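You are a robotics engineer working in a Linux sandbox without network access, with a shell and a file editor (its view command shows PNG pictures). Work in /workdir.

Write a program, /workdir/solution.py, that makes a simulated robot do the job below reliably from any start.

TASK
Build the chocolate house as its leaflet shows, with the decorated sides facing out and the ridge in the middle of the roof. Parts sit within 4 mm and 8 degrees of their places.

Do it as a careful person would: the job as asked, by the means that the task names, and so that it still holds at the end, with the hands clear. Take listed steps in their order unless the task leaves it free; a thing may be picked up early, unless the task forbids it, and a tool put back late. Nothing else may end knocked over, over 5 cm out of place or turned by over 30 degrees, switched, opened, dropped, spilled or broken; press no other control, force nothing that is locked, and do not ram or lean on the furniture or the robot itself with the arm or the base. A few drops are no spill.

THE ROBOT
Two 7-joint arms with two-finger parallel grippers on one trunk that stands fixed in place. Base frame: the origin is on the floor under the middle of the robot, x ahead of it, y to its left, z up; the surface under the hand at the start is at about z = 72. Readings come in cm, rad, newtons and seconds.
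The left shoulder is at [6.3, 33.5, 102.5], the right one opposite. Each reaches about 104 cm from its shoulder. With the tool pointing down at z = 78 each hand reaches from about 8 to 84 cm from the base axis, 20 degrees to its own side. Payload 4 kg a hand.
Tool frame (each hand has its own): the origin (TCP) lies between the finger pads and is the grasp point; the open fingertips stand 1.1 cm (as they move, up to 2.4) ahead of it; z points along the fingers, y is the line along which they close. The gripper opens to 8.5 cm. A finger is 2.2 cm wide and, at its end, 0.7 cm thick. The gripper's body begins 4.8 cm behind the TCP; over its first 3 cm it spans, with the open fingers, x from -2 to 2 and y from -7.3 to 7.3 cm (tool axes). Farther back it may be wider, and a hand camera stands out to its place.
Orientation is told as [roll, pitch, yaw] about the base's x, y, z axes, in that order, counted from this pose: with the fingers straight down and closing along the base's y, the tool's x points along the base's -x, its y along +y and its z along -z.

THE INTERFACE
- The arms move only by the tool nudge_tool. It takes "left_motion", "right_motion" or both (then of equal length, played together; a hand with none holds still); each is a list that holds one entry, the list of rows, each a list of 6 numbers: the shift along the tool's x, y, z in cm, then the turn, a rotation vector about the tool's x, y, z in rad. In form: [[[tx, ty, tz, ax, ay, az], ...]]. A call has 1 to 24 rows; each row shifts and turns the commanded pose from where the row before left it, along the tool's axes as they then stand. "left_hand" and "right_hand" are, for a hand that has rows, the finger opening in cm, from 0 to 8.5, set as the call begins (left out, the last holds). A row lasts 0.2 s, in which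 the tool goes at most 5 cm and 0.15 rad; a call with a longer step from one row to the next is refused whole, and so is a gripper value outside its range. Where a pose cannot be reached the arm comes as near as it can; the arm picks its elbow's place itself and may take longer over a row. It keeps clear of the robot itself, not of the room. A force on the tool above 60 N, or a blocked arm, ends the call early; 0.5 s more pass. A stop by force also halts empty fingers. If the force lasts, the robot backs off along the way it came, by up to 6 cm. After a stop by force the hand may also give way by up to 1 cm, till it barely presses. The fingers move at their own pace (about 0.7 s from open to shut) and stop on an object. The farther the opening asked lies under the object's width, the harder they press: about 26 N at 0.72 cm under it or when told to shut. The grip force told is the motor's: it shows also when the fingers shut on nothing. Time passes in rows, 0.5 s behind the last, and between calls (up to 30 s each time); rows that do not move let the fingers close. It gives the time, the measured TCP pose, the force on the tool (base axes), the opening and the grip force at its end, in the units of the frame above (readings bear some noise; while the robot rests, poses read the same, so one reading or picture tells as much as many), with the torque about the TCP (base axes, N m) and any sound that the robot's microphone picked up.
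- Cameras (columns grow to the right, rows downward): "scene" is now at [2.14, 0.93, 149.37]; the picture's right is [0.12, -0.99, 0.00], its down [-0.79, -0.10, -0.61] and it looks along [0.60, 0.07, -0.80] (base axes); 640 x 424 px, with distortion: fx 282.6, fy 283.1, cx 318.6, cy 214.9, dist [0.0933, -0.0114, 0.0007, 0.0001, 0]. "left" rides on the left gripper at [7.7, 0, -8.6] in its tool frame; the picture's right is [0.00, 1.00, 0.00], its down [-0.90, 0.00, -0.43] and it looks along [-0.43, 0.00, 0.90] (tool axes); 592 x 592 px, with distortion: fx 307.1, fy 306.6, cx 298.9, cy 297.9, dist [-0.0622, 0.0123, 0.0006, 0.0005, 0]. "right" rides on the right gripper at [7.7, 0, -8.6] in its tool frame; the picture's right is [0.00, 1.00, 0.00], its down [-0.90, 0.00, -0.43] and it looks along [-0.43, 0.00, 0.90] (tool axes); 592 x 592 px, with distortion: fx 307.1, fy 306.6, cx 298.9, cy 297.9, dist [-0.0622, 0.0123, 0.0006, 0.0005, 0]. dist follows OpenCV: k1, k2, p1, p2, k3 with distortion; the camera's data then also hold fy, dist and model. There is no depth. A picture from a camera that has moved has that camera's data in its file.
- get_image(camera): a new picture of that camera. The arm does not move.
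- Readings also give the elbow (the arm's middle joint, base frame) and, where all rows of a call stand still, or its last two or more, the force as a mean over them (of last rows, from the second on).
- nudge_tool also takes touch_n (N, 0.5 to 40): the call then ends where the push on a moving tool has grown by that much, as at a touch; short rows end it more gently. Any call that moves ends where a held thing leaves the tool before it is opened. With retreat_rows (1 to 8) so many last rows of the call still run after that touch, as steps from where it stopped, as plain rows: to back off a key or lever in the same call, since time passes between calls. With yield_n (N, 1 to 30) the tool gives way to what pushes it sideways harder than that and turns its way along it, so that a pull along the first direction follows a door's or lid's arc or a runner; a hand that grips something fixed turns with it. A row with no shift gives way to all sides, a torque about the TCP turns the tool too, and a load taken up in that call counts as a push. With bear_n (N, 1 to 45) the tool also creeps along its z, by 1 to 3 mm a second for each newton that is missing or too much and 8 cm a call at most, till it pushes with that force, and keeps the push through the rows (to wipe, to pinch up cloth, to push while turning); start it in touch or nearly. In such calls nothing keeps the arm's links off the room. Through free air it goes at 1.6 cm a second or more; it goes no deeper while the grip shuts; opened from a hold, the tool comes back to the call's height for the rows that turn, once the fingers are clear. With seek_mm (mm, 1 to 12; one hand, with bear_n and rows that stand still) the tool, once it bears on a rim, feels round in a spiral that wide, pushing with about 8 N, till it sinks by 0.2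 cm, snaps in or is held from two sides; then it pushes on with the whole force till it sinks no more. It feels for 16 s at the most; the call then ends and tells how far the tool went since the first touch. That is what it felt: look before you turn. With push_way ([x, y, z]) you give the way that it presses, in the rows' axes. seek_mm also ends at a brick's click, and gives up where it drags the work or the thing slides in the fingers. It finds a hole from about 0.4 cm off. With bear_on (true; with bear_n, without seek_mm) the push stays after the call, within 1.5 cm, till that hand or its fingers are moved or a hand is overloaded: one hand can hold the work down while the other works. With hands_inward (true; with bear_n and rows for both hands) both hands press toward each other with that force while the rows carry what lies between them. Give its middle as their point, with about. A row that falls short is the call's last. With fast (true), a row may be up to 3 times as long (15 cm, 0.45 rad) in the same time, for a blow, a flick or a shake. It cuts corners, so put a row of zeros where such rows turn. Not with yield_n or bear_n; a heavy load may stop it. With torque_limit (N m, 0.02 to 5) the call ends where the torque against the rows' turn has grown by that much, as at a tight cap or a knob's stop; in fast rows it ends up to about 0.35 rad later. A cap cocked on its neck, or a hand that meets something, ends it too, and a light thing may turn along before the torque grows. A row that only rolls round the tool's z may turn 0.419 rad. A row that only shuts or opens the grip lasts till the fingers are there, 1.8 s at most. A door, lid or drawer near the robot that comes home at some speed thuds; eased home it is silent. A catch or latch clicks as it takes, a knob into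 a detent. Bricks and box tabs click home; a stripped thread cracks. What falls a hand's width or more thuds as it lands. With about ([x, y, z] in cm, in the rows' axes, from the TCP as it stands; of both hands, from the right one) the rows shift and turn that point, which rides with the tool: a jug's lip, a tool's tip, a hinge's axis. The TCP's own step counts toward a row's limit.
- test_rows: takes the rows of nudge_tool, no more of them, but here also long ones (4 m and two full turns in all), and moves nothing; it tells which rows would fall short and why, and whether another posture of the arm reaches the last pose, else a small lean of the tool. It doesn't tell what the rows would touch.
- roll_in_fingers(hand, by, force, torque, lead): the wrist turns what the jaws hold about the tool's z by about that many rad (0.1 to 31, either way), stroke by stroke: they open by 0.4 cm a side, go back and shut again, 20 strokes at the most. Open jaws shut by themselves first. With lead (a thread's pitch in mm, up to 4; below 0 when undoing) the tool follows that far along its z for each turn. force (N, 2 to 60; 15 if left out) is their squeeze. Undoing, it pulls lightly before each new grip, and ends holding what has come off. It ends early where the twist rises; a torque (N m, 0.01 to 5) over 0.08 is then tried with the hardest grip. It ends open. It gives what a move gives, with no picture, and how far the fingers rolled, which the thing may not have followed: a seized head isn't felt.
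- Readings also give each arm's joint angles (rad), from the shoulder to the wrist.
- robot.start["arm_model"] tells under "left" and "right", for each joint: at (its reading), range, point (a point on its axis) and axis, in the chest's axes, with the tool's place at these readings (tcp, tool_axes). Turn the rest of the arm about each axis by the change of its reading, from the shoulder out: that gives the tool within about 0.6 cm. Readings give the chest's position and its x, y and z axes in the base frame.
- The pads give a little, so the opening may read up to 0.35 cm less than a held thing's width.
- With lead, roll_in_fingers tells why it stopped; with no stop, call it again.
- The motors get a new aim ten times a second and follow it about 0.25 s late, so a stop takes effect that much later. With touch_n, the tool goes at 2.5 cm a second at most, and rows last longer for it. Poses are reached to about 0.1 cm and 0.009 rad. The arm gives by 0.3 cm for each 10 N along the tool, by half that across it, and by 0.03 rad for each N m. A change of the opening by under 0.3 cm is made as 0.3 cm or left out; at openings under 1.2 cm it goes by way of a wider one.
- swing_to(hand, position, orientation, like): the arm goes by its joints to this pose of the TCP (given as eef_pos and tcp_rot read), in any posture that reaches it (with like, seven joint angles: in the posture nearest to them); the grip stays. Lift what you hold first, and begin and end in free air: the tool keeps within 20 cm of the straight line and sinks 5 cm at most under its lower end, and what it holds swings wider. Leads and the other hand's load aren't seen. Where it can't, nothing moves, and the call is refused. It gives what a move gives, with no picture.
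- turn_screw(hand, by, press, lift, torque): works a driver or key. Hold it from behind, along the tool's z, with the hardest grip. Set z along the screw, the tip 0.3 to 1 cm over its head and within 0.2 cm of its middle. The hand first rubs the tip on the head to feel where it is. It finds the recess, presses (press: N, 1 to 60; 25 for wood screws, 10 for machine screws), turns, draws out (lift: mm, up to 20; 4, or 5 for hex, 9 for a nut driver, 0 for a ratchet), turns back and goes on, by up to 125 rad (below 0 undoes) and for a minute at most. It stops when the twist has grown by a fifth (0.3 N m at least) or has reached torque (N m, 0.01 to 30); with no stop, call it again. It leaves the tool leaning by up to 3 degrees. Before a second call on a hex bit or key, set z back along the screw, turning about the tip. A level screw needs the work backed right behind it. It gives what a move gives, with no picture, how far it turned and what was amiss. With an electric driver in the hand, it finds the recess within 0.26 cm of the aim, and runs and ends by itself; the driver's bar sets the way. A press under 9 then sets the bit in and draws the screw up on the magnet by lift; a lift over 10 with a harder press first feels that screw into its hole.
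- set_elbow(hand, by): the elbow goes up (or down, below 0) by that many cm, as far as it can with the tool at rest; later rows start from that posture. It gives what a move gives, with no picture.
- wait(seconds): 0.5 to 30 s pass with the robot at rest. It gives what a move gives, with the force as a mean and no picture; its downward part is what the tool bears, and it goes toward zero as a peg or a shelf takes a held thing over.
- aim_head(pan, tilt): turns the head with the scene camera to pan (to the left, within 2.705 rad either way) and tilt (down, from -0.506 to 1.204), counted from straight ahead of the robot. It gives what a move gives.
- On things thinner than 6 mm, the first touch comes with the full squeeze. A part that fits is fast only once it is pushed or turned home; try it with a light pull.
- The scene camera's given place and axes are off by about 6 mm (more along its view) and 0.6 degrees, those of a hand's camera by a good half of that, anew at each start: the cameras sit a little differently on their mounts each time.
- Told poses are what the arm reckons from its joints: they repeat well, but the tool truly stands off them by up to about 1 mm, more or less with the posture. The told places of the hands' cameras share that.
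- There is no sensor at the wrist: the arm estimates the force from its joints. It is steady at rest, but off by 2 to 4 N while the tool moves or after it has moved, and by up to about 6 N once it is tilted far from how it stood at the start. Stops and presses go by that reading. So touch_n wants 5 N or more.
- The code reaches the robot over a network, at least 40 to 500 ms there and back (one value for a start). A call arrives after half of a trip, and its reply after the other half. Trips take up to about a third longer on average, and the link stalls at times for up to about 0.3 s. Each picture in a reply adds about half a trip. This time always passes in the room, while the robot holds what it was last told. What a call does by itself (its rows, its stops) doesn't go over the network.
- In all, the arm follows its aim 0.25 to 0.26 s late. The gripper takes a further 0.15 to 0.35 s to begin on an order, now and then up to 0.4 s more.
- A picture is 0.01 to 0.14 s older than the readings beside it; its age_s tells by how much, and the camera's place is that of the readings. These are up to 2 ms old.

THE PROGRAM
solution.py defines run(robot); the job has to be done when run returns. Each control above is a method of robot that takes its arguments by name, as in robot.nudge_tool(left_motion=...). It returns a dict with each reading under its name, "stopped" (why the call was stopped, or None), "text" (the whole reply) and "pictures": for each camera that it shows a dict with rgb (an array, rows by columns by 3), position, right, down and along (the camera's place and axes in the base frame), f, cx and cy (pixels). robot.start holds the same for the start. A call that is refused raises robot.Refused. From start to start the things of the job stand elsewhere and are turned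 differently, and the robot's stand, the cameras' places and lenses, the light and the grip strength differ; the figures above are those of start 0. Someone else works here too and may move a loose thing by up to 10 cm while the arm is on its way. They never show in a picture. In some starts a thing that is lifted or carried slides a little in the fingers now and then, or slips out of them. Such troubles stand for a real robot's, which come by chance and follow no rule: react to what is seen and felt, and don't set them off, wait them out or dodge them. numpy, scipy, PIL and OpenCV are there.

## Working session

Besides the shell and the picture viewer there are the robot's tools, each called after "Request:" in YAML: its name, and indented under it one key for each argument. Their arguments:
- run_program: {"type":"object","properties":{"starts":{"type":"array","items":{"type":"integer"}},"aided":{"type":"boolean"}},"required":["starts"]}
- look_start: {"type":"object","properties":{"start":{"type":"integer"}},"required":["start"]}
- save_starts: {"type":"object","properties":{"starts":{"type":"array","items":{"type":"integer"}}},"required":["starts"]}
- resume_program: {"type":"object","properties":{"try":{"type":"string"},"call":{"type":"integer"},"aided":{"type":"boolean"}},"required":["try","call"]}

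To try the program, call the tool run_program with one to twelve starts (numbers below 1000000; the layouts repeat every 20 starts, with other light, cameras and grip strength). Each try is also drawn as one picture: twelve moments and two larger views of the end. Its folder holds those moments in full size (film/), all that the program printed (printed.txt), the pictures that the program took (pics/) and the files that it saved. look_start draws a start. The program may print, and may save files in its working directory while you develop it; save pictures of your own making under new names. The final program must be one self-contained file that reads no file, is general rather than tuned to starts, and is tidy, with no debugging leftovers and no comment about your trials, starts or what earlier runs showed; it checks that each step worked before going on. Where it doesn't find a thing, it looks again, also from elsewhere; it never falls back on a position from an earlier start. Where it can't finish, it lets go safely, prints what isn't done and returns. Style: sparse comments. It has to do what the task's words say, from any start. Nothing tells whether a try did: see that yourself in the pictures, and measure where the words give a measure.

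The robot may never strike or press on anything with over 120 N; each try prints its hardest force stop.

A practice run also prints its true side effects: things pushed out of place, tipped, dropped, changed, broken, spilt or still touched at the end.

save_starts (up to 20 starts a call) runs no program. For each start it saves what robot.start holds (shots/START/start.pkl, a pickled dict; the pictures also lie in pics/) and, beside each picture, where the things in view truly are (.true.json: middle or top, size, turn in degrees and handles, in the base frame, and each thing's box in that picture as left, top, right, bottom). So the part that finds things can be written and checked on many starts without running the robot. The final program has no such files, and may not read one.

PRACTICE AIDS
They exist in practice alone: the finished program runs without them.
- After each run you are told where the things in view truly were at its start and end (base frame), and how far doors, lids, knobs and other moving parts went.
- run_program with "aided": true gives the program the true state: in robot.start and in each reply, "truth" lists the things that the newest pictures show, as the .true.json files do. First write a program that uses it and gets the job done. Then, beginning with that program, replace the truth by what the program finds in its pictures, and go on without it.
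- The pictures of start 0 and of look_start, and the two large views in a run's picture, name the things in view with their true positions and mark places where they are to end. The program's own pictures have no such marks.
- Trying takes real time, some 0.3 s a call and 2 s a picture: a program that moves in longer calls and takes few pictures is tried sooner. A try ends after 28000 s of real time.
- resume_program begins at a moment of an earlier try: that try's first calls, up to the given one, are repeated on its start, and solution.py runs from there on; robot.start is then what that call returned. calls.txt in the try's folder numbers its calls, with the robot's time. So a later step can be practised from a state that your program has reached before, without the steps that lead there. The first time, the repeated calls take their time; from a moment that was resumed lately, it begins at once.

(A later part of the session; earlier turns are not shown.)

```bash
cd /workdir && sed -n 275,405p src/e_build.py
```

```text
            picture = self.overview()
        for root in {t.root: None for t in self.room() if t.root.name != "hand"}:
            things, was = [t for t in self.room() if t.rides_on(root)], root.local
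            found = fit([picture], things, self.room(), {root: spread((0.7, 0.7, 0), (0, 0, 2))}, [root])
            if share(found) < enough(root) - 0.05:
                root.local = was
                (root if root.shape else things[0]).lost = sum(total for _, total in found.values()) > 40

    def calibrate(self, arm):
        """Finds how the hand's camera sits on its mount, from pictures of the base with the wrist rolled."""
        centre = self.base.pose[:3, 3]
        ahead = unit(unit((centre - arm.points[1]) * (1, 1, 0)) * 0.4 - Z)
        across = unit(np.cross(ahead, Z))
        T = frame(np.array([np.cross(across, ahead), across, ahead]).T, centre - 19 * ahead)
        T = min((T, T @ turn("z", 180)), key=lambda T: abs(arm.solve(T)[0][0, 6]))
        pictures, seen_from = [], []
        for roll in (-75, 0, 75):
            goal = T @ turn("z", roll)
            self.travel(arm, goal, arm.solve(goal)[0][0], 8.5)
            pictures.append(arm.picture())
            if len(pictures) == 1:
                self.locate(self.base, pictures, 6)
            self.measure(pictures[-1:], self.base, 0.6, 0.7)
            seen_from.append(inv(self.base.pose) @ pictures[-1].pose)
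        spreads = np.r_[spread((0.4, 0.4, 0.6), 0.5), spread((2, 2, 0.06), (0.3, 0.3, 5))]
        level(self.base)

        def errors(x):
            mount, base = twist(x[:6] * spreads[:6]), self.base.pose @ twist(x[6:] * spreads[6:])
            return np.concatenate([x] + [untwist(inv(p.told @ mount) @ base @ S) / spread(0.04, 0.1)
                                         for p, S in zip(pictures, seen_from)])

        result = least_squares(errors, np.zeros(12))
        if abs(result.fun).max() > 7:
            raise Trouble(f"the pictures of the {arm.side} hand disagree")
        arm.mount.local = twist(result.x[:6] * spreads[:6])
        self.base.local = self.base.local @ twist(result.x[6:] * spreads[6:])
        arm.calibrated = True
        self.park(arm)

    def calibrate_head(self):
        """Corrects the head camera's pose by the base, which the hands have measured, and the other things with it."""
        picture = self.overview()
        before = picture.pose
        if share(fit([picture], [self.base], self.room(), {self.head: spread(0.6, 0.7)}, [self.head])) < 0.6:
            self.head.local = np.eye(4)
        correction = picture.pose @ inv(before)
        for root in {t.root for t in self.room()} - {self.base}:
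            root.local = correction @ root.local
            level(root)
        self.review(picture)
        self.outset = Colours(picture, self.room())
        self.edge = self.outset.front_edge(self.base.middle)

    def check_hold(self, arm, pictures):
        """Measures how the part lies in the fingers; returns whether it has slid. It can hang askew once the pads
        hold only a plate's rim, or a narrower place than they took. The pads centre the ridge better than its ends show."""
        pads, name = arm.held.parent, arm.held.name
        was = pads.local

        def unsteady():
            if arm.grip.width > 1:
                return arm.width < arm.grip.width - 0.4
            P = apply(arm.load[1], arm.held.shape.points)
            return P[abs(P[:, 0]) < 1.1, 2].min(initial=9) > fingertip(arm.grip.width) - 1.1

        def attempt(askew):
            aside, tilt = (0.15, 3) if askew else {"ridge": (0, 0.05), "tree": (0.03, 0.7)}.get(name, (0.05, 0.05))
            close, *wide = (spread((by, aside, by), (tilt, degrees, 0.05 if name == "tree" else tilt))
                            for by, degrees in ((0.07, 0.8), (0.3, 2), (0.7, 7), (0.5, 25)))
            pads.local = was
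            return refit(pictures, arm.held, pads, self.room(), close, wide), pads.local

        fits = [(0.35, was), attempt(unsteady())]
        if fits[1][0] < 0.55 and arm.grip.width < 1:
            agrees, local = attempt(True)
            fits.append((agrees * unsteady() - 0.1, local))
        pads.local = max(fits, key=first)[1]
        return not near(was, pads.local, 0.3, 3)


# ---------------------------------------------------------------- building

def sits(part, pose, rest):
    """Whether the part at that pose is as near to rest as the task asks. A tree's spin doesn't show."""
    if pose is None:
        return False
    distance, degrees = apart(pose @ shift(*part.shape.centre), rest @ shift(*part.shape.centre))
    if part.name == "tree":
        degrees = np.degrees(norm(pose[:3, 2] - rest[:3, 2]))
    return distance < (0.28 if part.name == "ridge" else 0.4) and degrees < 6


class Builder(Surveyor):
    # Offsets (along, across) at which a part is offered to its slot.
    OFFERS = [(0, 0), (0, 0), (0.16, 0), (-0.16, 0), (0, 0.14), (0, -0.14), *product((0.16, -0.16), repeat=2), (0.3, 0), (-0.3, 0)]
    # A tree can spin unseen in the fingers by whole flats of its rim; these steps try each, the nearest first.
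    SPINS = (18, -36, 54, -72, 36)

    def __init__(self, robot):
        super().__init__(robot)
        self.built, self.spins = {}, None

    def take(self, plan):
        arm, part, grip = plan.arm, plan.part, plan.grip
        giver = arm.other if plan.meeting else None

        def tool():
            return part.pose @ turn("x", plan.lean) @ grip.pose

        def look(reach):
            pictures = [giver.picture(), arm.picture()] if giver else [arm.picture()]
            if giver:
                self.check_hold(giver, pictures)
            else:
                self.measure(pictures, part.root, reach)
            return pictures

        def close_in(poses):
            try:
                self.creep(arm, poses)
            except Trouble:
                part.lost |= not giver
                raise

        if giver:
            self.travel(giver, *plan.meeting)
        elif (part.middle - arm.other.pose[:3, 3])[1] * arm.outward < 12:
            self.park(arm.other)
        part.tried += [tool()[:3, 2]] * part.loose
        opening = min(8.5, round(grip.opening + 0.25 * abs(plan.lean), 1))
```

```bash
cd /workdir && cat src/d_plan.py
```

```text
# ---------------------------------------------------------------- planning

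class Grip:
    """The tool's pose on a part, the width it closes to, and the shift that frees the fingers."""

    def __init__(self, tip, ahead, closing, width, away, play=1.4, cost=0.0, pinch=0):
        self.pose = frame(np.array([np.cross(closing, ahead), closing, ahead]).T, tip - fingertip(width) * ahead)
        self.width, self.opening = width, round(min(8.5, width + play), 1)
        self.away, self.cost = shift(*(away @ self.pose[:3, :3])), cost
        self.direction, self.pinch = tuple(self.pose[:3, 1:3].round(3).ravel() + 0.0), pinch


# For each part: the axis along which the fingers close, the width there, the middle of what they press on, and a cost.
# A tree's rim has twenty sides; it spins in the fingers unless they lie on its flats.
PINCHES = {
    "wall": [(Y, 0.6, (0, 0, 2.0), 0)],
    "gable": [(Y, 0.6, (0, 0, 4.0), 0)],
    "door": [(X, 2.8, (0, 0, 2.1), 0), (Y, 0.6, (0, 0, 2.0), 1.5)],
    "roof slab": [(Y, 0.6, (0, 0, 2.0), 0)],
    "ridge": [(X, 2.2, (0, 0, 4.0), 0), (Y, 2.2, (0, 0, 4.0), 0)],
    "tree": [(turn("z", yaw)[:3, 0], 3.55, (0, 0, 1.2), 0) for yaw in (9, 99)],
    "fence": [(X, 6.2, (0, 0, 1.3), 0), (Y, 0.6, (0, 0, 1.0), 1.5)],
}
# More of them for parts that have fallen.
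SPARE_PINCHES = {
    "wall": [(Z, 5.7, (0, 0, 2.05), 0), (X, 5.4, (0, 0, -0.3), 2)]
    + [p for k in (-1, 1) for p in ((Z, 5.7, (k * 1.8, 0, 2.05), 0.5), (Z, 4.77, (k * 4.0, 0, 2.52), 1.5),
                                    (Y, 0.6, (k * 2.5, 0, 2.0), 1))],
    "gable": [(X, 6.0, (0, 0, -0.4), 0)]
    + [p for k in (-1, 1) for p in ((unit(k * X - Z), 0.6, (k * 5.4, 0, 4.7), 3), (Y, 0.6, (k * 2.8, 0, 3.0), 1))],
    "door": [(X, 2.8, (0, 0, 1.0), 0.3), (Z, 5.07, (0, 0, 1.73), 1), (X, 2.0, (0, 0, -0.3), 2)],
    "roof slab": [(Z, 6.9, (x, 0, 2.65), abs(x) / 4) for x in (0, -2.5, 2.5, -5, 5)]
    + [(Y, 0.6, (x, 0, z), 1) for x, z in ((-2.5, 2.65), (2.5, 2.65), (0, 5.2), (0, -0.2))],
    "ridge": [(X, 3.85, (0, y, 0.1), 2) for y in (0, -4, 4)],
    "tree": [(turn("z", yaw)[:3, 0], 3.55, (0, 0, 1.2), 0) for yaw in range(27, 180, 18) if yaw != 99],
    "fence": [(Z, 3.7, (x, 0, 1.05), 1.5) for x in (-0.65, 0.65)] + [(X, 4.0, (0, 0, -0.3), 2)],
}


def pad_contact(shape, grip):
    """The area with which the weaker pad lies on the part."""
    tip = fingertip(grip.width)
    pad = np.array(list(product(np.arange(-1, 1.05, 0.1), [0], tip - np.arange(0.05, 3.3, 0.1))))
    areas = []
    for side in (-1, 1):
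        P = apply(grip.pose, pad + side * (grip.width / 2 - 0.15) * Y)
        inside = np.maximum.reduceat(P @ shape.planes[:, :3].T + shape.planes[:, 3], shape.starts, axis=1).min(1) < 0
        areas.append(0.01 * inside.sum() * (inside[pad[:, 2] > tip - 1.6].any()))
    return min(areas)


def tips(name, closing, middle, ahead, cost, fallen):
    """Places for the fingertips when they come to the pinch along ahead, and the way on which they leave."""
    across = np.cross(closing, ahead)
    if closing is Y and name in TAB_LENGTH:
        outline = middle - ahead * (20 - SHAPES[name].cast(middle - 20 * ahead, ahead[None])[0][0])
        depths = (3.0, 2.0, 1.2) if fallen else [1.4 if cost else 3.0] * int(ahead[2] < 0.3)
        return [outline + depth * ahead for depth in depths], (4 + abs(ahead[0])) * Z if ahead[2] < -0.7 else -4.5 * ahead
    places = [middle + a * ahead + b * across for a in (1.3, 0.9, 0.5, 0.2) for b in (0, -0.7, 0.7)]
    if fallen and name in TAB_LENGTH and abs(ahead[1]) > 0.4:
        # For a plate that lies flat, the fingertips' leading corner stops short of its far face.
        places += [middle + np.sign(ahead[1]) * (depth * Y - 1.1 * np.sign(across[1]) * across) + b * np.cross(closing, Y)
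                   for depth in (0.22, 0.1, -0.04) for b in (0, -0.45, 0.45, -0.9, 0.9)]
    return places, 3.5 * Z if ahead[2] < -0.95 else -3.5 * ahead


@lru_cache(maxsize=None)
def grips(name, fallen=False):
    shape, found = SHAPES[name], []
    for k, (closing, width, middle, cost) in enumerate(PINCHES[name] + SPARE_PINCHES[name] * fallen):
        for degrees in (*range(-180, 180, 15), -8, 8):
            ahead = Rot.from_rotvec(np.radians(degrees) * closing).apply(Y if closing[2] else -Z).round(9)
            places, away = tips(name, closing, np.array(middle), ahead, cost, fallen)
            for tip in places:
                grip = Grip(tip, ahead, closing, width, away)
                area = pad_contact(shape, grip)
                if area > 0.17 and gap(gripper(round(width + 0.3, 1)), grip.pose, shape, np.eye(4), 0.2) > 0.1:
                    total = cost + 0.8 / area + 0.3 * abs((tip - middle) @ np.cross(closing, ahead))
                    found += [Grip(tip, ahead, side * closing, width, away, play, total + 2 * (1.4 - play), k)
                              for side in (-1, 1) for play in (1.4, 0.7)[:1 + fallen]]
    return sorted(found, key=lambda grip: grip.cost)


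def best_few(name, count, usable):
    """Of all the grips on a part, the best few usable ones for each pinch and direction."""
    found, counts = [], Counter()
    for grip in grips(name, True):
        if counts[grip.direction, grip.pinch] < count and usable(grip):
            counts[grip.direction, grip.pinch] += 1
            found.append(grip)
    return found


def free_grips(part, obstacles):
    """The grips on a loose part for which there is room."""
    def usable(grip):
        T = part.pose @ grip.pose
        return T[2, 2] < -0.1 and all(clearance([(gripper(w), T)], obstacles, 0.1) > 0.05 for w in (grip.opening, grip.width))

    return best_few(part.name, 3, usable)


@lru_cache(maxsize=None)
def top_grips(name):
    """The grips that leave the part's foot free."""
    return best_few(name, 3, lambda grip: grip.pose[2, 2] < -0.6 and grip.opening > grip.width + 1
                    and apply(grip.pose, gripper(grip.width).corners)[:, 2].min() > 0.1)


def takeovers(name, hold, width):
    """The grips with which a part can be taken from a hand that stands at hold in the part's frame."""
    return (g for g in top_grips(name) if gap(gripper(g.opening), [g.pose, g.pose @ g.away], gripper(width), hold, 0.6) >= 0.5)


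class Seat:
    """A pose on a board in which a part is to be let go, and the pose it then comes to rest in.
    Place is the place in the house that it fills, if any."""

    def __init__(self, board, local, rest, place=None, slotted=True, lead=(0, 0, 0), cost=0.0):
        self.board, self.local, self.rest, self.place = board, local, rest, place
        self.slotted, self.lead, self.cost = slotted, np.array(lead), cost

    @property
    def pose(self):
        return self.board.pose @ self.local

    @property
    def hover(self):
        return raised(self.pose, 1.25 if self.slotted else 0.9)

    @property
    def entry(self):
        return shift(*(self.board.pose[:3, :3] @ self.lead)) @ raised(self.hover, 0.3)


def seats(base, place, leans=(0,)):
    name, T = PLACES[place]
    if name == "roof slab":
        return [Seat(base, T @ propped(a) @ F, T @ F, place, False, cost=a / 40 + cost)
                for a in (0, 10, 21, 27, 33) for F, cost in ((np.eye(4), 0), (flipped(name, "y"), 3))]
    lead = 0.6 * unit((T[:3, 3] - HOUSE_Y * Y) * (1, 1, 0))
    return [Seat(base, S @ turn("x", lean), S, place, name != "ridge", lead, abs(lean) / 2)
            for S in (T @ turn("z", a) for a in SYMMETRY.get(name, [0])) for lean in (leans if name in TAB_LENGTH else [0])]


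def spare_seats(part, things):
    """The free slots of the holders that take the part, to grip it anew there."""
    found = []
    for holder in things:
        for name, x, y in STOCK.get(holder.name, []):
            fits = name == part.name or TAB_LENGTH.get(part.name, 99) < TAB_LENGTH.get(name, 0)
            if fits and not any(t.parent is holder and near(t.local, spot(x, y), 2, 360) for t in things):
                found += [Seat(holder, spot(x, y, a), spot(x, y, a), cost=4.0) for a in SYMMETRY.get(part.name, (0, 180))]
    return found


def niches(part, base, things):
    """The poses in which the part would rest in the house or in a holder, where no other is."""
    found = [seat for place, (name, _) in enumerate(PLACES) if name == part.name for seat in seats(base, place) if not seat.cost]
    poses = [seat.board.pose @ seat.rest for seat in found + spare_seats(part, things)]
    return [T for T in poses if all(norm(apply(T, part.shape.centre) - t.middle) > 2 for t in things)]


def effort(arm, poses):
    """Joint angles for the tool's poses, and how awkward each is."""
    lean = np.degrees(np.arccos(np.clip(-poses[:, 2, 2], -1, 1)))
    q, margin = np.zeros((len(poses), 7)), np.zeros(len(poses))
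    if (lean < 100).any():
        q[lean < 100], margin[lean < 100] = arm.solve(poses[lean < 100])
    cost = (lean / 50) ** 2 + 12 * np.maximum(0, 0.45 - margin) ** 2 + 3 * np.maximum(0, q[:, 0] - 0.6) ** 2
    return q, np.where(margin > 0.05, cost, np.inf)


def squeeze_cost(arm, T, beyond, grip, q, obstacles):
    """What it costs to work at T: the open fingers come or go there, and the tool also passes the poses beyond."""
    way = np.array([T, *between(T, T @ grip.away, 3), *beyond])
    room = clearance([(gripper(grip.width), T), (gripper(grip.opening), way)], obstacles, 0.7)
    if room < 0.05:
        return np.inf
    joints, margin = arm.solve(way[[0, 3, -1]], q)
    if margin.min() < 0.03 or clearance(arm.bodies(T, joints[0])[-2:], obstacles, 0.7) < 0.5:
        return np.inf
    return 4 * (0.7 - room) ** 2


def cheapest(bounds, extra):
    """The index and total of the least bounds[index] + extra(index), asking for as few extras as it can."""
    best, least = None, np.inf
    for flat in np.argsort(bounds, axis=None):
        index = np.unravel_index(flat, bounds.shape)
        if bounds[index] >= least - 0.1:
            break
        total = bounds[index] + extra(*index)
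        if total < least:
            best, least = index, total
    return best, least


def meetings(arm, obstacles):
    """Poses in free air, with joint angles and cost, in which the arm can hold its part out to the other hand."""
    shape, in_hand = arm.load
    turns = Rot.random(500, random_state=0).as_matrix()
    starts = np.array([frame(R, (x, 0, TABLE_Z + 19)) @ shift(*-shape.centre) for R in turns for x in (40, 48)])
    tools = starts @ inv(in_hand)
    inward = -tools[:, 1, 2] * arm.outward
    starts, tools = starts[inward > 0.3], tools[inward > 0.3]
    q, cost = effort(arm, tools)
    good = (k for k in np.argsort(cost)
            if cost[k] < 4 and clearance(arm.bodies(tools[k], q[k], load=arm.load), obstacles, 3) >= 3)
    return [(starts[k], q[k], cost[k]) for k in islice(good, 60)]


def beside(part, thing):
    """Whether the thing is near enough to be in the way of a hand at the part."""
    return gap(part.shape, part.pose, thing.shape, thing.pose, 8) < 8


def runs_into(part, poses, thing):
    resting = min(0, gap(part.shape, part.pose, thing.shape, thing.pose, 0.1))
    return gap(part.shape, poses, thing.shape, thing.pose, 0.1) < resting - 0.15


def covered(part, things):
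    """Whether something rests on the part."""
    return any(runs_into(part, [raised(part.pose, height) for height in (0.4, 0.8, 1.2)], t) for t in things if t.name in PINCHES)


class Plan:
    """A grip with which the arm gets a part from where it is, even the other hand, to one of the seats.
    Without seats, it is a grip to pick the part up and hand it over."""

    def __init__(self, arm, part, choices, obstacles):
        self.arm, self.part, self.cost, self.watched = arm, part, np.inf, False
        held, giver = arm.held is part, arm.other if arm.other.held is part else None
        others = [t for t in obstacles if t is not part]
        options = [arm.grip] if held else free_grips(part, others) if part.loose else grips(part.name)
        if giver:
            hold = inv(part.pose) @ giver.pose
            options = list(takeovers(part.name, hold, giver.grip.width))
            starts = meetings(giver, others)
        elif not held and covered(part, others):
            return
        else:
            # A plate has play in its slot: leaning it there gives the arm some more reach.
            leans = (0, -4, 4, -7, 7) if part.name in ("gable", "roof slab") and part.root.name in STOCK else (0,)
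            starts = [(part.pose @ turn("x", lean), lean, abs(lean) / 4) for lean in leans]
        if not options or not starts:
            return
        G = np.array([inv(part.pose) @ arm.pose] if held else [g.pose for g in options])
        _, kinds, alike = np.unique([g.direction for g in options], True, True, axis=0)

        def efforts(poses):
            q, cost = effort(arm, (np.array(poses)[:, None] @ G[kinds]).reshape(-1, 4, 4))
            return q.reshape(len(poses), -1, 7)[:, alike.ravel()], cost.reshape(len(poses), -1)[:, alike.ravel()]

        @lru_cache(maxsize=None)
        def picking(k, g):
            T, q = starts[k][0] @ G[g], pick_q[k, g]
            if giver:
                arms = ghosts(giver.bodies(starts[k][0] @ hold, starts[k][1]))
                return squeeze_cost(arm, T, [T @ shift(z=-8)], options[g], q, others + arms)
            return 0.0 if held else squeeze_cost(arm, T, [raised(T, 1.5)], options[g], q, others)

        @lru_cache(maxsize=None)
        def putting(s, g):
            if not choices:
                return 0.0 if any(takeovers(part.name, G[g], options[g].width)) else np.inf
            seat = choices[s]
            eye = apply(seat.hover @ G[g], arm.camera[:3, 3])
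            sight = apply(seat.hover, part.shape.centre) - eye
            blind = trace([(t.shape, t.pose) for t in others], eye, unit(sight)[None])[1][0] < norm(sight)
            return 1.5 * blind + squeeze_cost(arm, seat.pose @ G[g], [seat.entry @ G[g]], options[g], put_q[s, g], others)

        pick_q, pick = (arm.joints[None, None], np.zeros((1, 1))) if held else efforts([start[0] for start in starts])
        put_q, put = efforts([seat.pose for seat in choices]) if choices else (pick_q[:1], np.zeros((1, len(G))))
        pick = pick + [g.cost for g in options] + [[start[2]] for start in starts]
        for ahead in part.tried:
            pick += 2 * ((part.pose @ G)[:, :3, 2] @ ahead > 0.9)
        put = put + ([[seat.cost] for seat in choices] or 0) + abs(part.pose[1, 3] - arm.points[1, 1]) / 40

        def extra(k, s, g):
            return picking(k, g) + putting(s, g) if picking(k, g) < np.inf else np.inf

        best, self.cost = cheapest(pick[:, None] + put, extra)
        if best:
            k, s, g = best
            self.grip, self.seat = options[g], choices[s] if choices else None
            self.pick_q, self.put_q = pick_q[k, g], put_q[s, g]
            self.lean, self.meeting = (0, (starts[k][0] @ hold, starts[k][1])) if giver else (starts[k][1], None)


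class Push:
    """Shut fingers push a thing by a level step, at a point of it; the boards go along. The tool's path is given
    in the thing's frame. Arm is None if neither can do it."""

    def __init__(self, arms, thing, point, step, boards, obstacles):
        self.arm, self.thing, self.step, self.boards = None, thing, step, boards
        self.result = shift(*step) @ thing.pose
        way, others = unit(step), [t for t in obstacles if t is not thing]
        heading = frame(np.array([way, np.cross(Z, way), Z]).T)
        turns = [heading @ turn("x", sideways) @ turn("y", ahead) @ turn("z", yaw) @ frame(DOWN)
                 for sideways, ahead, yaw in product((0, -20, 20, -40, 40), (0, -15, 15, -30, 30), range(0, 360, 90))]
        corners = [apply(T, list(product((-1.1, 1.1), (-0.8, 0.8), [fingertip(0)]))) for T in turns]
        for depth, back in product((1.0, 0.6, 0.35, 0.15), (0.3, 0.7)):
            poses = np.array([shift(*point - way * (back + (P @ way).max()) - Z * (depth + P[:, 2].min())) @ T
                              for T, P in zip(turns, corners)])
            options = [(cost, arm, T, q) for arm in arms for T, q, cost in zip(poses, *effort(arm, poses)) if cost < np.inf]
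            for _, arm, T, q in sorted(options, key=first):
                end = shift(*step + back * way) @ T
                path = [T @ shift(z=-3), T, *between(T, end, 8), end @ shift(z=-3)]
                if (gap(gripper(0), path[:2], thing.shape, thing.pose, 0.2) > 0.1
                        and clearance(arm.bodies(path, q, 0), others, 0.2) > 0.1 and arm.solve(end, q)[1][0] > 0):
                    self.arm, self.q, self.path = arm, q, inv(thing.pose) @ path
                    return


def best_push(arms, part, things, view):
    """The push that is likeliest to make room for gripping a fallen part; None if there is none.
    The part stays where the view shows the table."""
    others = [t for t in things if t is not part]

    def helps(push):
        moved = copy(push.thing)
        moved.set_down(push.result)
        scene = [moved if t is push.thing else t for t in things]
        return any(Plan(arm, scene[things.index(part)], [], scene).cost < np.inf for arm in arms)

    def gain(push):
        before, after = (sum(gap(push.thing.shape, T, t.shape, t.pose, 5) for t in (others if push.thing is part else [part]))
                         for T in (push.thing.pose, push.result))
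        return after - before - 0.2 * norm(push.step)

    found = [Push(arms, t, apply(t.pose, (0, -6.5, 5.5)), 3 * t.pose[:3, 1], [t], things)
             for t in others if t.name == "leaflet" and t.leeway > 3 and beside(part, t)]
    points = apply(part.pose, part.shape.points)
    ways = [k * unit(axis * (1, 1, 0)) for axis in part.pose[:3, :3].T if abs(axis[2]) < 0.75 for k in (-1, 1)]
    for way in (way for way in ways if way @ part.pushed > -0.7):
        line = points[abs((points - part.middle) @ np.cross(way, Z)) < 0.7]
        for length in (2, 3, 5, 8, 11, 14):
            path = between(part.pose, shift(*way * length) @ part.pose, 2 * length)
            met = [t for t in others if runs_into(part, path, t)]
            if any(t.name not in ("base", *STOCK) or length > t.leeway for t in met) or view.strange(points + way * length):
                break
            found.append(Push(arms, part, line[(line @ way).argmin()], way * length, met, things))
            if not found[-1].arm:
                break
    found = sorted((push for push in found if push.arm), key=lambda push: norm(push.step) * (push.thing is part))
    return next(filter(helps, found), None) or max(found, key=gain, default=None)


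def ghosts(bodies):
    return [Thing("ghost", poses[0], shape=shape) for shape, poses in bodies]


def exits(arm, T, q, obstacles, berth, opening=None, height=0.0):
    """Poses in free air that the tool gets to in a straight line from T, those nearest to the height first."""
    ahead = np.arctan2(*(arm.points[1] - T[:3, 3])[1::-1])
    sideways = [(0, 0)] + [(r * np.cos(ahead + a), r * np.sin(ahead + a))
                           for r, angles in ((3.5, (0, 1, -1, 2, -2, 3)), (8, (0, 1, -1)), (14, (0,))) for a in angles]
    steps = sorted(((*side, up) for side in sideways for up in (0, 2.5, 5, 8, 11, 15, 20)),
                   key=lambda s: 1.5 * norm(s[:2]) + abs(s[2] - height) + 9 * (s[2] < height))
    ends = np.array([shift(*step) @ T for step in steps])
    needed = min(0.4, clearance(arm.bodies(T, q, opening, arm.load), obstacles, 0.5) - 0.05)
    for end, joints, margin in zip(ends, *arm.solve(ends, q)):
        if margin > 0 and clearance(arm.bodies(end, joints, opening, arm.load), obstacles, berth) >= berth:
            way = between(T, end, int(apart(T, end)[0]) + 1)
            if clearance(arm.bodies(way, [q, joints], opening, arm.load), obstacles, 0.5) >= needed:
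                yield end, joints


def sweep(arm, start, q0, end, q1):
    """The tool's poses, and the joint angles, on the way by the joints from one posture to another."""
    count = int(max(apart(start, end)[0] / 1.9, apart(start, end)[1] / 3.8, abs(q1 - q0).max() / 0.065)) + 1
    share = np.arange(count + 1)[:, None] / count
    q = q0 + share * (q1 - q0)
    T = arm.forward(q)[0]
    a, b = untwist(inv(T[0]) @ start), untwist(inv(T[-1]) @ end)
    return np.array([t @ twist(a + s * (b - a)) for t, s in zip(T, share)]), q


class Stop:
    """A pose of the tool on a way, with the joint angles for it."""

    def __init__(self, pose, q):
        self.pose, self.q = pose, q


def within_reach(arm, poses, like):
    return [Stop(T, q) for T, q, margin in zip(poses, *arm.solve(poses, like)) if margin > 0.05]


def short_ways(arm, start, outs, ins, end):
    """Ways as lists of stops: first the straight ones, then those round the arm's own side."""
    pairs = sorted(product(outs, ins), key=lambda p: apart(start.pose, p[0].pose)[0] + apart(end.pose, p[1].pose)[0])
    aside = [shift(x, y * arm.outward, z) @ start.pose for y, z, x in product((15, 30, 0), (0, 12), (0, -12, 12))]
    vias = [(Stop(arm.parked, arm.PARKED), 24)] + [(via, 3) for via in within_reach(arm, aside, start.q)]
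    return pairs + [(out, via, into) for via, count in vias for out, into in pairs[:count]]


def careful_ways(arm, start, outs, ins, end, edge):
    """Ways for a carried part: first those that keep it low and away from the table's front edge, over which it could fall."""
    centre = apply(arm.load[1], arm.load[0].centre)

    @lru_cache(maxsize=None)
    def risk(a, b):
        P = np.linspace(apply(a.pose, centre), apply(b.pose, centre), 9)
        inside, _, height = (P[1::2] - (edge, 0, TABLE_Z)).T
        length = max(norm(P[-1] - P[0]), 25 * abs(b.q - a.q).max())
        return length * np.mean(1 + height / 10 + 40 * np.exp(-inside / (1 + height / 4)))

    sides = np.linspace(apply(start.pose, centre)[1], apply(end.pose, centre)[1], 5)[1:-1]
    places = np.array(list(product((9, 15, 21, 28), sides, (6, 10, 14, 18, 22)))) + (edge, 0, TABLE_Z)
    angles = np.linspace(start.q, end.q, 3)
    vias = [via for T, q in zip(arm.forward(angles)[0], angles)
            for via in within_reach(arm, [shift(*place - apply(T, centre)) @ T for place in places], q)]
    return sorted([*product(outs, ins), *product(outs, vias, ins)],
                  key=lambda way: 10 * len(way) + sum(map(risk, (start, *way), (*way, end))))


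def route(arm, goal, q, obstacles, opening=None, edge=None):
    """A clear way through free air from near the tool to near the goal, with a rest at each corner, and the posture
    at its end. Given the table's edge, it takes care of a carried part, and leaves it room to slide down in the fingers."""
    berth, careful = 1.5 if arm.held else 2.5, arm.held and edge
    if clearance(arm.bodies(goal, q, opening, arm.load), obstacles, 0.5) < 0.5:
        return None

    def clear(poses, joints):
        if careful and clearance([(arm.load[0], raised(poses, -2.2) @ arm.load[1])], obstacles, 0.5) < 0.4:
            return False
        return clearance(arm.bodies(poses, joints, opening, arm.load), obstacles, berth) >= berth - 0.3

    @lru_cache(maxsize=None)
    def leg(a, b):
        poses, joints = sweep(arm, a.pose, a.q, b.pose, b.q)
        return [poses[0], *poses[:-1:2], poses[-1]] if clear(poses[::4], joints[::4]) and clear(poses, joints) else []

    def around(stop, fingers):
        found = (Stop(*place) for place in exits(arm, stop.pose, stop.q, obstacles, berth, fingers))
        return list(islice((s for s in found if not careful or clear(s.pose, s.q)), 0, 24, 3))

    start, end = Stop(arm.pose, arm.joints), Stop(goal, q)
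    ends = start, around(start, None), around(end, opening), end
    for way in careful_ways(arm, *ends, edge) if careful else short_ways(arm, *ends):
        if all(leg(via, via) for via in way[1:-1]) and all(map(leg, way, way[1:])):
            return np.concatenate(list(map(leg, way, way[1:])))[1:], way[-1].q
    return None


def viewpoints(arm, target, distances, elevations):
    """Poses of the tool from which its camera sees the target beside the fingers, the easiest first."""
    poses = np.array([shift(*target) @ turn("z", azimuth) @ turn("y", -90 - elevation) @ turn("z", roll)
                      @ shift(z=-distance) @ turn("x", -12) @ inv(arm.camera)
                      for azimuth, elevation, distance, roll in product(
                          range(0, 360, 20), elevations, distances, range(0, 360, 90))])
    q, cost = effort(arm, poses)
    return [(poses[k], q[k], cost[k]) for k in np.argsort(cost) if cost[k] < np.inf]
```

```bash
cd /workdir && sed -n 80,170p src/z_dev.py; cat rp.py; cat dv.py | head -80
```

```text
                        LOG("   ", n[:5], h[0], len(k[h + "_motion"][0]) if h + "_motion" in k else "", np.array(o[h + "_eef_pos"]), e, "q", np.array(o[h + "_joint angles"]), "w", o[h + "_width"], "F", o[h + "_ft_force"], (o["stopped"] or "")[:110], *snd)
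            return o
        return f
def _say(a, b):
    if _said[-1:] == [b]: print('.', end='')
    elif 'slipped' in b and _D.pop('forced', 0): pass
    else: print(a, b)
    _said.append(b)
def _wrap(cls, name, pre=None, post=None):
    f = getattr(cls, name) if cls else globals().get(name)
    def g(*a, **k):
        c = pre(*a, **k) if pre else None
        t = _tm.time()
        try: r = f(*a, **k)
        except (Trouble, Stuck) as e:
            if not getattr(e, "seen", 0): e.seen = 1; LOG("TROUBLE in", name, e); _say("[%d] %s:" % (_D["ncall"], name), str(e))
            raise
        if post: post(c, r, _tm.time() - t, *a, **k)
        return r
    setattr(cls, name, g) if cls else globals().__setitem__(name, g)
def _v(T):
    v = untwist(T); return "%s %s" % (v[:3], np.degrees(v[3:]).round(1))
def _truth(t):
    c = [x for x in _D["truth"] or [] if x["name"].endswith(t.name)]
    if not c: return ""
    x = min(c, key=lambda x: norm(x["centre"] - t.middle))
    return "TRUE off %s yaw %s/%.0f tilt %s/%.0f" % (t.middle - x["centre"], x["yaw"], np.degrees(np.arctan2(t.pose[1, 0], t.pose[0, 0])), x["tilt"], np.degrees(np.arccos(min(1, t.pose[2, 2]))))
def _fit_pre(pictures, things, scene, free, search=None, reaches=(5, 3, 2, 2)):
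    return SNAP("fit", pictures=pictures, things=things, scene=scene, free=free, search=search, reaches=reaches), {n: n.local for n in free}
def _fit_post(c, r, dt, pictures, things, scene, free, *a, **k):
    LOG(" fit#%d" % c[0], [p.idx for p in pictures], "%.2f" % share(r), " ".join("%s %d/%d" % (t.name[-5:], *r[t]) for t in things if r[t][1])[:80], "|", "; ".join(n.name[-6:] + " " + _v(inv(c[1][n]) @ n.local) for n in free))
_wrap(None, "fit", _fit_pre, _fit_post)
_wrap(Builder, "__init__", lambda s, r: _D.update(b=s))
_wrap(Builder, "take", lambda s, p, *a: LOG("TAKE#%d" % SNAP("take", b=s, plan=p), p.part.name, p.arm.side, "cost %.1f" % p.cost, "lean", p.lean, "meet" * bool(p.meeting), "at", p.part.pose[:3, 3], "grip", p.grip.pose[:3, 3], p.grip.pose[:3, 2], p.grip.pose[:3, 1], "q", p.pick_q, "->", p.put_q))
_wrap(Builder, "put", lambda s, p, *a: LOG("PUT#%d" % SNAP("put", b=s, plan=p), p.part.name, p.seat.board.name, p.seat.local[:3, 3], "q", p.put_q, "FACE %.2f" % abs(unit(apply(p.arm.other.pose, p.arm.other.camera[:3, 3]) - p.seat.hover[:3, 3]) @ (p.seat.hover @ inv(p.arm.load[1]))[:3, 1])), lambda c, r, dt, s, p: LOG("DONE", p.part.name, _truth(p.part)))
_wrap(Builder, "put", _misplace)
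TILT = 0
def _tilt(s, p):
    part, arm, g = p.part, p.arm, p.grip
    if part.root.name not in STOCK or g.width > 1 or getattr(part, "_t", 0): return
    part._t = 1
    if _rng.random() > TILT: return
    a = _rng.choice([-1, 1]) * 8.0
    tool = lambda l: part.pose @ shift(z=-.4) @ turn("x", l) @ shift(z=.4) @ g.pose
    if min(arm.solve(tool(l), p.pick_q)[1][0] for l in (0, a)) < .03: return
    s.park(arm.other); s.approach(arm, tool(0) @ g.away, p.pick_q, g.opening, 8); s.measure([arm.picture()], part.root, .6)
    arm.move(tool(0) @ g.away, step=2.0); s.creep(arm, [tool(0)]); arm.set_fingers(0.0); arm.move(tool(a), step=.3); arm.set_fingers(3.0); arm.move(raised(arm.pose, 5), step=.6)
    print("TILT", part.name, a, end="; "); LOG("TILT", part.name, a)
    if _rng.random() < .2: _D["blind"] = 1; print("BLIND", end="; ")
_wrap(Builder, "take", _tilt)
_l0 = Builder.leaning
Builder.leaning = lambda s, *a: 0.0 if _D.pop("blind", 0) else _l0(s, *a)
def _lean_post(c, r, dt, s, part, *a):
    LOG("LEANING %.2f" % r, part.name, _truth(part))
    if r: print("[%d] leans %s %.2f" % (_D["ncall"], part.name, r), end="; ")
_wrap(Builder, "leaning", None, _lean_post)
_wrap(Builder, "post_watcher", None, lambda c, r, dt, s, p: LOG("POSTED", p.watched))
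_wrap(Builder, "calibrate", None, lambda c, r, dt, s, arm: LOG("MOUNT", arm.side, _v(arm.mount.local)))
_wrap(Builder, "travel", lambda s, arm, goal, q, *a: _D.update(trav=arm) or LOG("  travel#%d" % SNAP("travel", b=s, arm=arm, goal=goal, q=q, a=a), arm.side, goal[:3, 3], "q", q), lambda *a, **k: _D.update(trav=None))
_wrap(Builder, "watch", None, lambda c, r, dt, s, arm, *a: LOG("  watch %.1fs" % dt, r, (arm.pose @ arm.camera)[:3, 3]))
_wrap(Builder, "locate", lambda s, t, p, reach, *a: SNAP("locate", b=s, thing=t, pictures=p, reach=reach), lambda c, r, dt, s, t, p, reach, *a: LOG("LOCATE#%d %.1fs" % (c, dt), t.name, "%.2f" % r, t.middle, t.pose[:3, 1], _truth(t)))
_wrap(Builder, "find", None, lambda c, r, dt, s, t: LOG("FOUND", t.name, t.middle, t.pose[:3, 1], t.pose[:3, 2], _truth(t)))
def _hold_post(c, r, dt, s, arm, p):
    LOG(" HOLD#%d" % c[0], "SLID" * r, _v(inv(c[1]) @ arm.held.parent.local), _truth(arm.held))
    if r: print("[%d] slid" % _D["ncall"], arm.held.name, _v(inv(c[1]) @ arm.held.parent.local))
_wrap(Builder, "check_hold", lambda s, arm, p: (SNAP("hold", b=s, arm=arm, pictures=p), arm.held.parent.local), _hold_post)
_wrap(None, "refit", lambda p, part, node, *a: node.local, lambda c, r, dt, p, part, node, *a: LOG(" REFIT %.2f" % r, part.name, "seated" * (node is part), _v(inv(c) @ node.local), _truth(part)))
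_wrap(Builder, "check_seated", lambda s, parts, p: LOG("SEATED#%d" % SNAP("seated", b=s, parts=parts, pictures=p)))
_wrap(Builder, "choose", lambda s, p: SNAP("choose", b=s, places=p), lambda c, r, dt, s, p: LOG("CHOOSE#%d %.1fs" % (c, dt)))
_wrap(Builder, "advance"); _wrap(Builder, "review", lambda s, *a: LOG("REVIEW"), lambda c, r, dt, s, *a: [print("REVIEW lost", t.name, end="; ") for t in s.things if t.lost]); _wrap(Builder, "build")
_wrap(Builder, "shove", lambda s, p: print("[%d] PUSH" % _D["ncall"], p.thing.name, p.step[:2], [t.name for t in p.boards], end="; ") or LOG("PUSH", p.thing.name, p.step))
MOVE = 0
def _move(s, p):
    if _D.setdefault("moveat", _rng.integers(0, 11)) != len(s.built) or _D.get("moved") or not MOVE: return
    _D["moved"] = 1; t = p.part.root if _rng.random() < .6 and p.part.root.shape else s.base
    for k in range(200):
        a, r = _rng.uniform(0, 6.3), _rng.uniform(4, 10); T = shift(r * np.cos(a), r * np.sin(a)) @ t.local @ turn("z", _rng.uniform(-20, 20))
        if all(gap(t.shape, T, o.shape, o.pose, 2) >= 2 for o in s.room() if o.root is not t) and 42 < T[0, 3] < 66: break
    print("[%d] MOVE" % _D["ncall"], t.name, apart(t.local, T)[0].round(1), end="; "); t.local = T
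_wrap(Builder, "take", _move)
_run = run
def run(robot):
    t0 = _tm.time(); c0 = _tm.process_time()
    try: _run(_Robot(robot))
    except Exception:
        LOG(_tb.format_exc()); print(_tb.format_exc()[-600:])
    print("DEV built %d calls %d pics %d sim %.0fs real %.0fs cpu %.0fs" % (len(_D["b"].built), _D["ncall"], _D["npic"], _D["t"], _tm.time() - t0, _tm.process_time() - c0))
# rebuild a Builder from the pictures of a clean run
from dv import *
class Replay:
    def __init__(s,name):
        d='runs/'+name;s.lay=int(name.split('start')[1])%20
        fs=[f for f in sorted(glob.glob(d+'/pics/*.png'),key=lambda p:int(os.path.basename(p).split('_')[0])) if not os.path.basename(f).startswith('000')]
        s.F=dict(zip([int(l.split()[0]) for l in open(d+'/calls.txt') if 'get_image' in l],fs))
        s.start=pickle.load(open(f'shots/{s.lay}/start.pkl','rb'));s.b=b=Builder(s);s.queue=list(s.F)
        b.clear_view=lambda:0;b.travel=b.park=lambda *a:0
        for t in b.things:
            if t.lost:b.find(t)
        for a in b.arms:b.calibrate(a)
        for a in b.arms:s.put_arm(a,a.parked)
        b.calibrate_head()
    def put_arm(s,a,T):
        a.hand.local=T;a.joints=a.solve(T)[0][0]
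        for link,M in zip(a.links,a.forward(a.joints[None])[1][0,[2,4]]): link.local=M
    def aim_head(s,**k):
        for a in s.b.arms:s.put_arm(a,a.parked)
    def get_image(s,camera):
        f=s.F[s.queue.pop(0)];assert camera in f,(camera,f)
        j=json.load(open(f[:-4]+'.json'));j['rgb']=cv2.imread(f)[:,:,::-1]
        for a in s.b.arms:
            if a.side==camera:s.put_arm(a,Picture(j).told@inv(a.camera))
        return dict(pictures={camera:j})
    def pics(s,*cs):
        out=[]
        for _ in (0,1):
            s.queue=list(cs);out=[s.b.overview() if 'scene' in s.F[c] else s.b.arms['right' in s.F[c]].picture() for c in cs]
        return out
    def built(s,n,order=None):
        b=s.b
        for k in range(len(b.built),n):
            c=[t for t in b.things if t.name==PLACES[k][0] and t not in b.built.values()];t=c[(order or {}).get(k,0)]
            t.parent,t.local,b.built[k]=b.base,PLACES[k][1],t
import pickle, json, time, os
for f in sorted(os.listdir('/workdir/src')):
    if f[0] in 'abcdefg' and f.endswith('.py'): exec(compile(open('/workdir/src/'+f).read(),f,'exec'))
Robot.scene=lambda s:s.room()
np.set_printoptions(precision=2,suppress=True,linewidth=180)
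def loadp(p,mount=None):
    o=pickle.load(open(p,'rb')); pic=Picture(list(o['pictures'].values())[0],mount); pic.o=o; pic.cam=list(o['pictures'])[0]; return pic
def save(n,im): cv2.imwrite(n,np.ascontiguousarray(np.clip(im,0,255).astype(np.uint8)[:,:,::-1]))
def tile(ims,n):
    h=max(i.shape[0] for i in ims);w=max(i.shape[1] for i in ims)
    ims=[np.pad(i,((0,h-i.shape[0]),(0,w-i.shape[1]),(0,0))) for i in ims];ims+=[ims[0]*0]*(-len(ims)%n)
    return np.vstack([np.hstack(ims[i:i+n]) for i in range(0,len(ims),n)])
def overlay(pic,scene,z=2,crop=None,g=.6,dots=None):
    H,W=pic.rgb.shape[:2];x0,y0,x1,y1=crop or (0,0,W,H)
    U,V=np.meshgrid(x0+(np.arange(int((x1-x0)*z))+.5)/z-.5,y0+(np.arange(int((y1-y0)*z))+.5)/z-.5);px=np.stack([U,V],-1)
    im=(np.clip(pic.sample(px),0,255)/255)**g*255
    if scene:
        idx,d,m,up=trace([(t.shape,t.pose) for t in scene],pic.pose[:3,3],pic.rays(px))
        L=(idx*100+m).reshape(U.shape);e=np.zeros(U.shape,bool);e[:-1]|=L[1:]!=L[:-1];e[:,:-1]|=L[:,1:]!=L[:,:-1]
        im[e]=im[e]*.3+np.array([0,255,255])*.7
    im=np.ascontiguousarray(im)
    if dots is not None:
        off,st=dots.measure(2)
        for p,o,s in zip(dots.pixels,off,st):
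            cv2.circle(im,(int((p[0]-x0+.5)*z),int((p[1]-y0+.5)*z)),1,(0,255,0) if abs(o)<1 and s>3 else (255,0,0),-1)
    return im
def around(pic,P,r):
    c=pic.project(np.array(P,float));return (int(c[0]-r),int(c[1]-r),int(c[0]+r),int(c[1]+r))
def world(truth):
    S=[]
    for t in truth:
        n=t['name'].replace('chocolate ','').replace('house ','')
        if n in('base','wall holder','roof holder','ridge','leaflet'):
            h=Thing(n,spot(*t['centre'][:2],t['yaw'],72-SHAPES[n].low[2]));S.append(h)
            S+=[Thing(k,spot(x,y),h) for k,x,y in STOCK.get(n,[])]
    return S
def alltruth(i):
    th={}
    for c in ['scene','left','right']:
        for t in json.load(open(f'/workdir/shots/{i}/pics/000_{c}.true.json'))['things']: th[(t['name'],tuple(t['centre']))]=t
    return list(th.values())
def handthing(st,h,w=None):
    g=Thing('hand',frame(Rot.from_euler('xyz',st[h+'_tcp_rot']).as_matrix()@DOWN,st[h+'_eef_pos']));g.shape=gripper(round(min(8.5,st[h+'_width']),1));return g

import glob,ast
class Run:
    def __init__(s,name):
        s.dir=name if name[0]=='/' else sorted(glob.glob(f'/workdir/runs/{name}*'))[0];s.snaps={};s.truth={}
        f=open(s.dir+'/snaps.pkl','rb')
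        while True:
            try:n,tag,d=pickle.load(f)
            except Exception:break
            s.snaps[n]=(tag,d)
            if tag=='truth':
                d=dict(d['@dict']);s.truth[d['idx']]=ast.literal_eval(d['truth'])
        s.files=[p for p in sorted(glob.glob(s.dir+'/pics/*.png'),key=lambda p:int(os.path.basename(p).split('_')[0])) if not os.path.basename(p).startswith('000')]
    def rgb(s,i): return cv2.imread(s.files[i-1])[:,:,::-1].astype(np.float32)
    def pic(s,i):
        d=json.load(open(s.files[i-1][:-4]+'.json'));d['rgb']=s.rgb(i);p=Picture(d);p.idx=i;return p
    def get(s,n):
        memo={}
        def un(o):
            if isinstance(o,tuple) and o and isinstance(o[0],str) and o[0][0]=='@':
                return SHAPES[o[1]] if o[0]=='@shape' else gripper(o[1]) if o[0]=='@gripper' else (s.rgb(o[1]) if o[1] else np.zeros((592,592,3),np.float32))
            if isinstance(o,dict):
                if id(o) in memo:return memo[id(o)]
                if '@set' in o:return {un(v) for v in o['@set']}
                if '@dict' in o:return {un(k):un(v) for k,v in o['@dict']}
                r=memo[id(o)]=object.__new__(globals()[o['@']])
                for k,v in o.items():
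                    if k!='@':r.__dict__[k]=un(v)
                return r
            if isinstance(o,list):return [un(v) for v in o]
            return o
        k=un(s.snaps[n][1])
        for p in k.get('pictures',[]):
            if not hasattr(p,'bodies'): p.bodies=k['b'].arms[0].both() if 'b' in k else ()
        for t in k['b'].things if 'b' in k else []: t.__dict__.setdefault('tried',[])
        return k
def vv(T):
```

```bash
cd /workdir && grep -n "TROUBLE\|TAKE#\|PUT#\|CHOOSE#\|FOUND" runs/050_start2077/log.txt | tail -60 | cut -c1-260
```

```text
488:[171 435s] CHOOSE#394 0.7s
489:[171 435s] TAKE#395 gable left cost 3.2 lean 0 meet at [ 63.59 -19.86  73.62] grip [0.   0.   9.11] [ 0.  0. -1.] [0. 1. 0.] q [ 0.26  0.35 -0.1   2.07 -1.19  0.49  0.07] -> [ 0.6   0.97 -0.06  1.02  0.05  1.16  1.08]
520:[184 459s] PUT#418 gable base [0.  6.7 0. ] q [ 0.6   0.97 -0.06  1.02  0.05  1.16  1.08] FACE 0.01
583:[203 495s] CHOOSE#471 0.1s
584:[203 495s] TAKE#472 gable right cost 0.3 lean 0  at [ 55.99 -28.44  73.51] grip [0.   0.   9.11] [ 0.  0. -1.] [0. 1. 0.] q [ 0.06  0.7  -0.04  1.61  0.03  0.83  1.31] -> [ 0.58  0.73 -0.08  1.54  0.06  0.88  0.73]
610:[213 519s] PUT#488 gable base [ 0.  -2.7  0. ] q [ 0.58  0.73 -0.08  1.54  0.06  0.88  0.73] FACE 0.49
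657:[229 542s] CHOOSE#532 7.5s
658:[229 542s] TAKE#533 door left cost 2.4 lean 0  at [42.53 20.57 73.6 ] grip [ 0.   -0.96  3.93] [ 0.    0.14 -0.99] [-1. -0. -0.] q [ 0.46  0.6   0.19  2.21 -0.53  0.22 -2.61] -> [ 0.68  0.81 -0.11  1.65  0.29  0.59  2.31]
685:[240 583s] PUT#549 door base [ 0.   -3.85  0.  ] q [ 0.68  0.81 -0.11  1.65  0.29  0.59  2.31] FACE 0.89
739:[259 619s] CHOOSE#597 0.4s
740:[259 619s] TAKE#598 roof slab left cost 1.1 lean 0  at [49.55 23.1  73.58] grip [0.   0.   5.61] [ 0.  0. -1.] [-0. -1. -0.] q [ 0.17  0.67 -0.07  1.83  0.08  0.64  1.61] -> [ 0.29  0.83 -0.15  1.52 -0.71  0.78  0.28]
762:[268 641s] PUT#611 roof slab base [4.66 2.   5.55] q [ 0.29  0.83 -0.15  1.52 -0.71  0.78  0.28] FACE 0.92
826:[285 668s] CHOOSE#671 0.1s
827:[285 668s] TAKE#672 roof slab left cost 1.3 lean 0  at [55.76 20.98 73.57] grip [0.   0.   5.61] [ 0.  0. -1.] [-0. -1. -0.] q [ 0.19  0.78 -0.06  1.59  0.06  0.78  1.62] -> [ 0.72  0.94 -0.05  1.07  0.3   1.33  2.44]
853:[295 697s] PUT#688 roof slab base [-4.8  2.   5.7] q [ 0.72  0.94 -0.05  1.07  0.3   1.33  2.44] FACE 0.53
906:[311 720s] CHOOSE#738 3.8s
907:[311 720s] TAKE#739 ridge left cost 1.1 lean 0  at [34.03  0.52 72.  ] grip [-0.16  0.    5.17] [ 0.14  0.   -0.99] [-0. -1. -0.] q [ 0.66  0.74 -0.17  1.81  0.02  0.69  2.28] -> [ 0.54  0.77 -0.09  1.29 -0.06  1.03  1.15]
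925:[320 739s] PUT#749 ridge base [0.   2.   8.95] q [ 0.54  0.77 -0.09  1.29 -0.06  1.03  1.15] FACE 0.32
979:[336 763s] CHOOSE#800 2.3s
980:[336 763s] TAKE#801 tree left cost 1.0 lean 0  at [34.62 30.84 73.67] grip [-0.09  0.55  3.29] [ 0.04 -0.26 -0.97] [0.99 0.16 0.  ] q [ 0.08  0.68 -0.01  2.11  0.04  0.62  0.04] -> [ 0.37  0.8  -0.06  1.76 -0.42  0.52 -1.62]
1001:[349 794s] TROUBLE in take the tree slipped out of the fingers
1073:[362 844s] FOUND tree [34.61 30.93 76.41] [ 0.97 -0.25  0.  ] [-0. -0.  1.] TRUE off [-0.09  0.03  0.01] yaw -109.0/-104 tilt 0/0
1074:[362 844s] CHOOSE#877 1.6s
1075:[362 844s] TAKE#878 tree left cost 1.0 lean 0  at [34.52 30.95 73.61] grip [-0.09  0.55  3.29] [ 0.04 -0.26 -0.97] [0.99 0.16 0.  ] q [ 0.08  0.68 -0.01  2.12  0.05  0.61  0.04] -> [ 0.37  0.8  -0.06  1.76 -0.42  0.52 -1.62]
1100:[371 879s] PUT#894 tree base [-8.2 -2.6  0. ] q [ 0.37  0.8  -0.06  1.76 -0.42  0.52 -1.62] FACE 0.40
1107:[375 886s] TROUBLE in travel the tree slipped out of the fingers
1185:[394 950s] FOUND tree [56.04 42.03 73.54] [-0.05 -0.74 -0.67] [ 0.98  0.1  -0.18] TRUE off [-0.06 -0.07  0.04] yaw 88.0/-73 tilt 100/100
1186:[394 950s] CHOOSE#966 10.2s
1187:[394 950s] TAKE#967 tree left cost 0.7 lean 0  at [53.25 41.74 74.06] grip [ 1.04 -1.04  1.2 ] [-0.71  0.71 -0.  ] [0.71 0.71 0.  ] q [-0.19  0.92  0.01  1.46 -0.03  0.95  0.11] -> [-0.19  0.92  0.01  1.46 -0.03  0.95  0.11]
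1197:[399 977s] TROUBLE in take the left hand touched something
1265:[411 1028s] FOUND tree [59.03 37.36 73.54] [ 0.74 -0.54  0.4 ] [ 0.64  0.75 -0.18] TRUE off [-0.07 -0.04  0.04] yaw -58.0/118 tilt 100/100
1266:[411 1028s] CHOOSE#1034 2.4s
1267:[411 1028s] TAKE#1035 tree left cost 5.3 lean 0  at [57.22 35.22 74.05] grip [1.85 0.29 2.28] [-0.86 -0.14 -0.5 ] [-0.16  0.99  0.  ] q [-0.41  1.22 -0.06  1.   -0.47  1.48 -0.27] -> [-0.36  1.18 -0.49  1.84 -1.1   0.67  2.75]
1289:[423 1065s] PUT#1046 tree base [-8.2 -2.6  0. ] q [-0.36  1.18 -0.49  1.84 -1.1   0.67  2.75] FACE 0.60
1596:[510 1191s] TROUBLE in put the tree does not go in
1723:[518 1213s] CHOOSE#1440 6.5s
1724:[518 1213s] TROUBLE in advance there is no grip for the tree
1732:[522 1243s] CHOOSE#1446 6.4s
1733:[522 1243s] TROUBLE in advance there is no grip for the tree
1734:[522 1243s] CHOOSE#1447 6.3s
1735:[522 1243s] TROUBLE in advance there is no grip for the tree
1736:[522 1243s] CHOOSE#1448 6.3s
1737:[522 1243s] TROUBLE in advance there is no grip for the tree
1743:[524 1264s] CHOOSE#1454 6.1s
1744:[524 1264s] TROUBLE in advance there is no grip for the tree
1817:[528 1283s] CHOOSE#1517 6.1s
1818:[528 1283s] TROUBLE in advance there is no grip for the tree
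1819:[528 1283s] CHOOSE#1518 6.2s
1820:[528 1283s] TROUBLE in advance there is no grip for the tree
1828:[532 1309s] CHOOSE#1524 6.2s
1829:[532 1309s] TROUBLE in advance there is no grip for the tree
1830:[532 1309s] CHOOSE#1525 6.4s
1831:[532 1309s] TROUBLE in advance there is no grip for the tree
1832:[532 1309s] CHOOSE#1526 6.2s
1833:[532 1309s] TROUBLE in advance there is no grip for the tree
1918:[539 1347s] CHOOSE#1600 6.2s
1919:[539 1347s] TROUBLE in advance there is no grip for the tree
1920:[539 1347s] CHOOSE#1601 6.3s
1921:[539 1347s] TROUBLE in advance there is no grip for the tree
1922:[539 1347s] TROUBLE in build there is no grip for the tree
```

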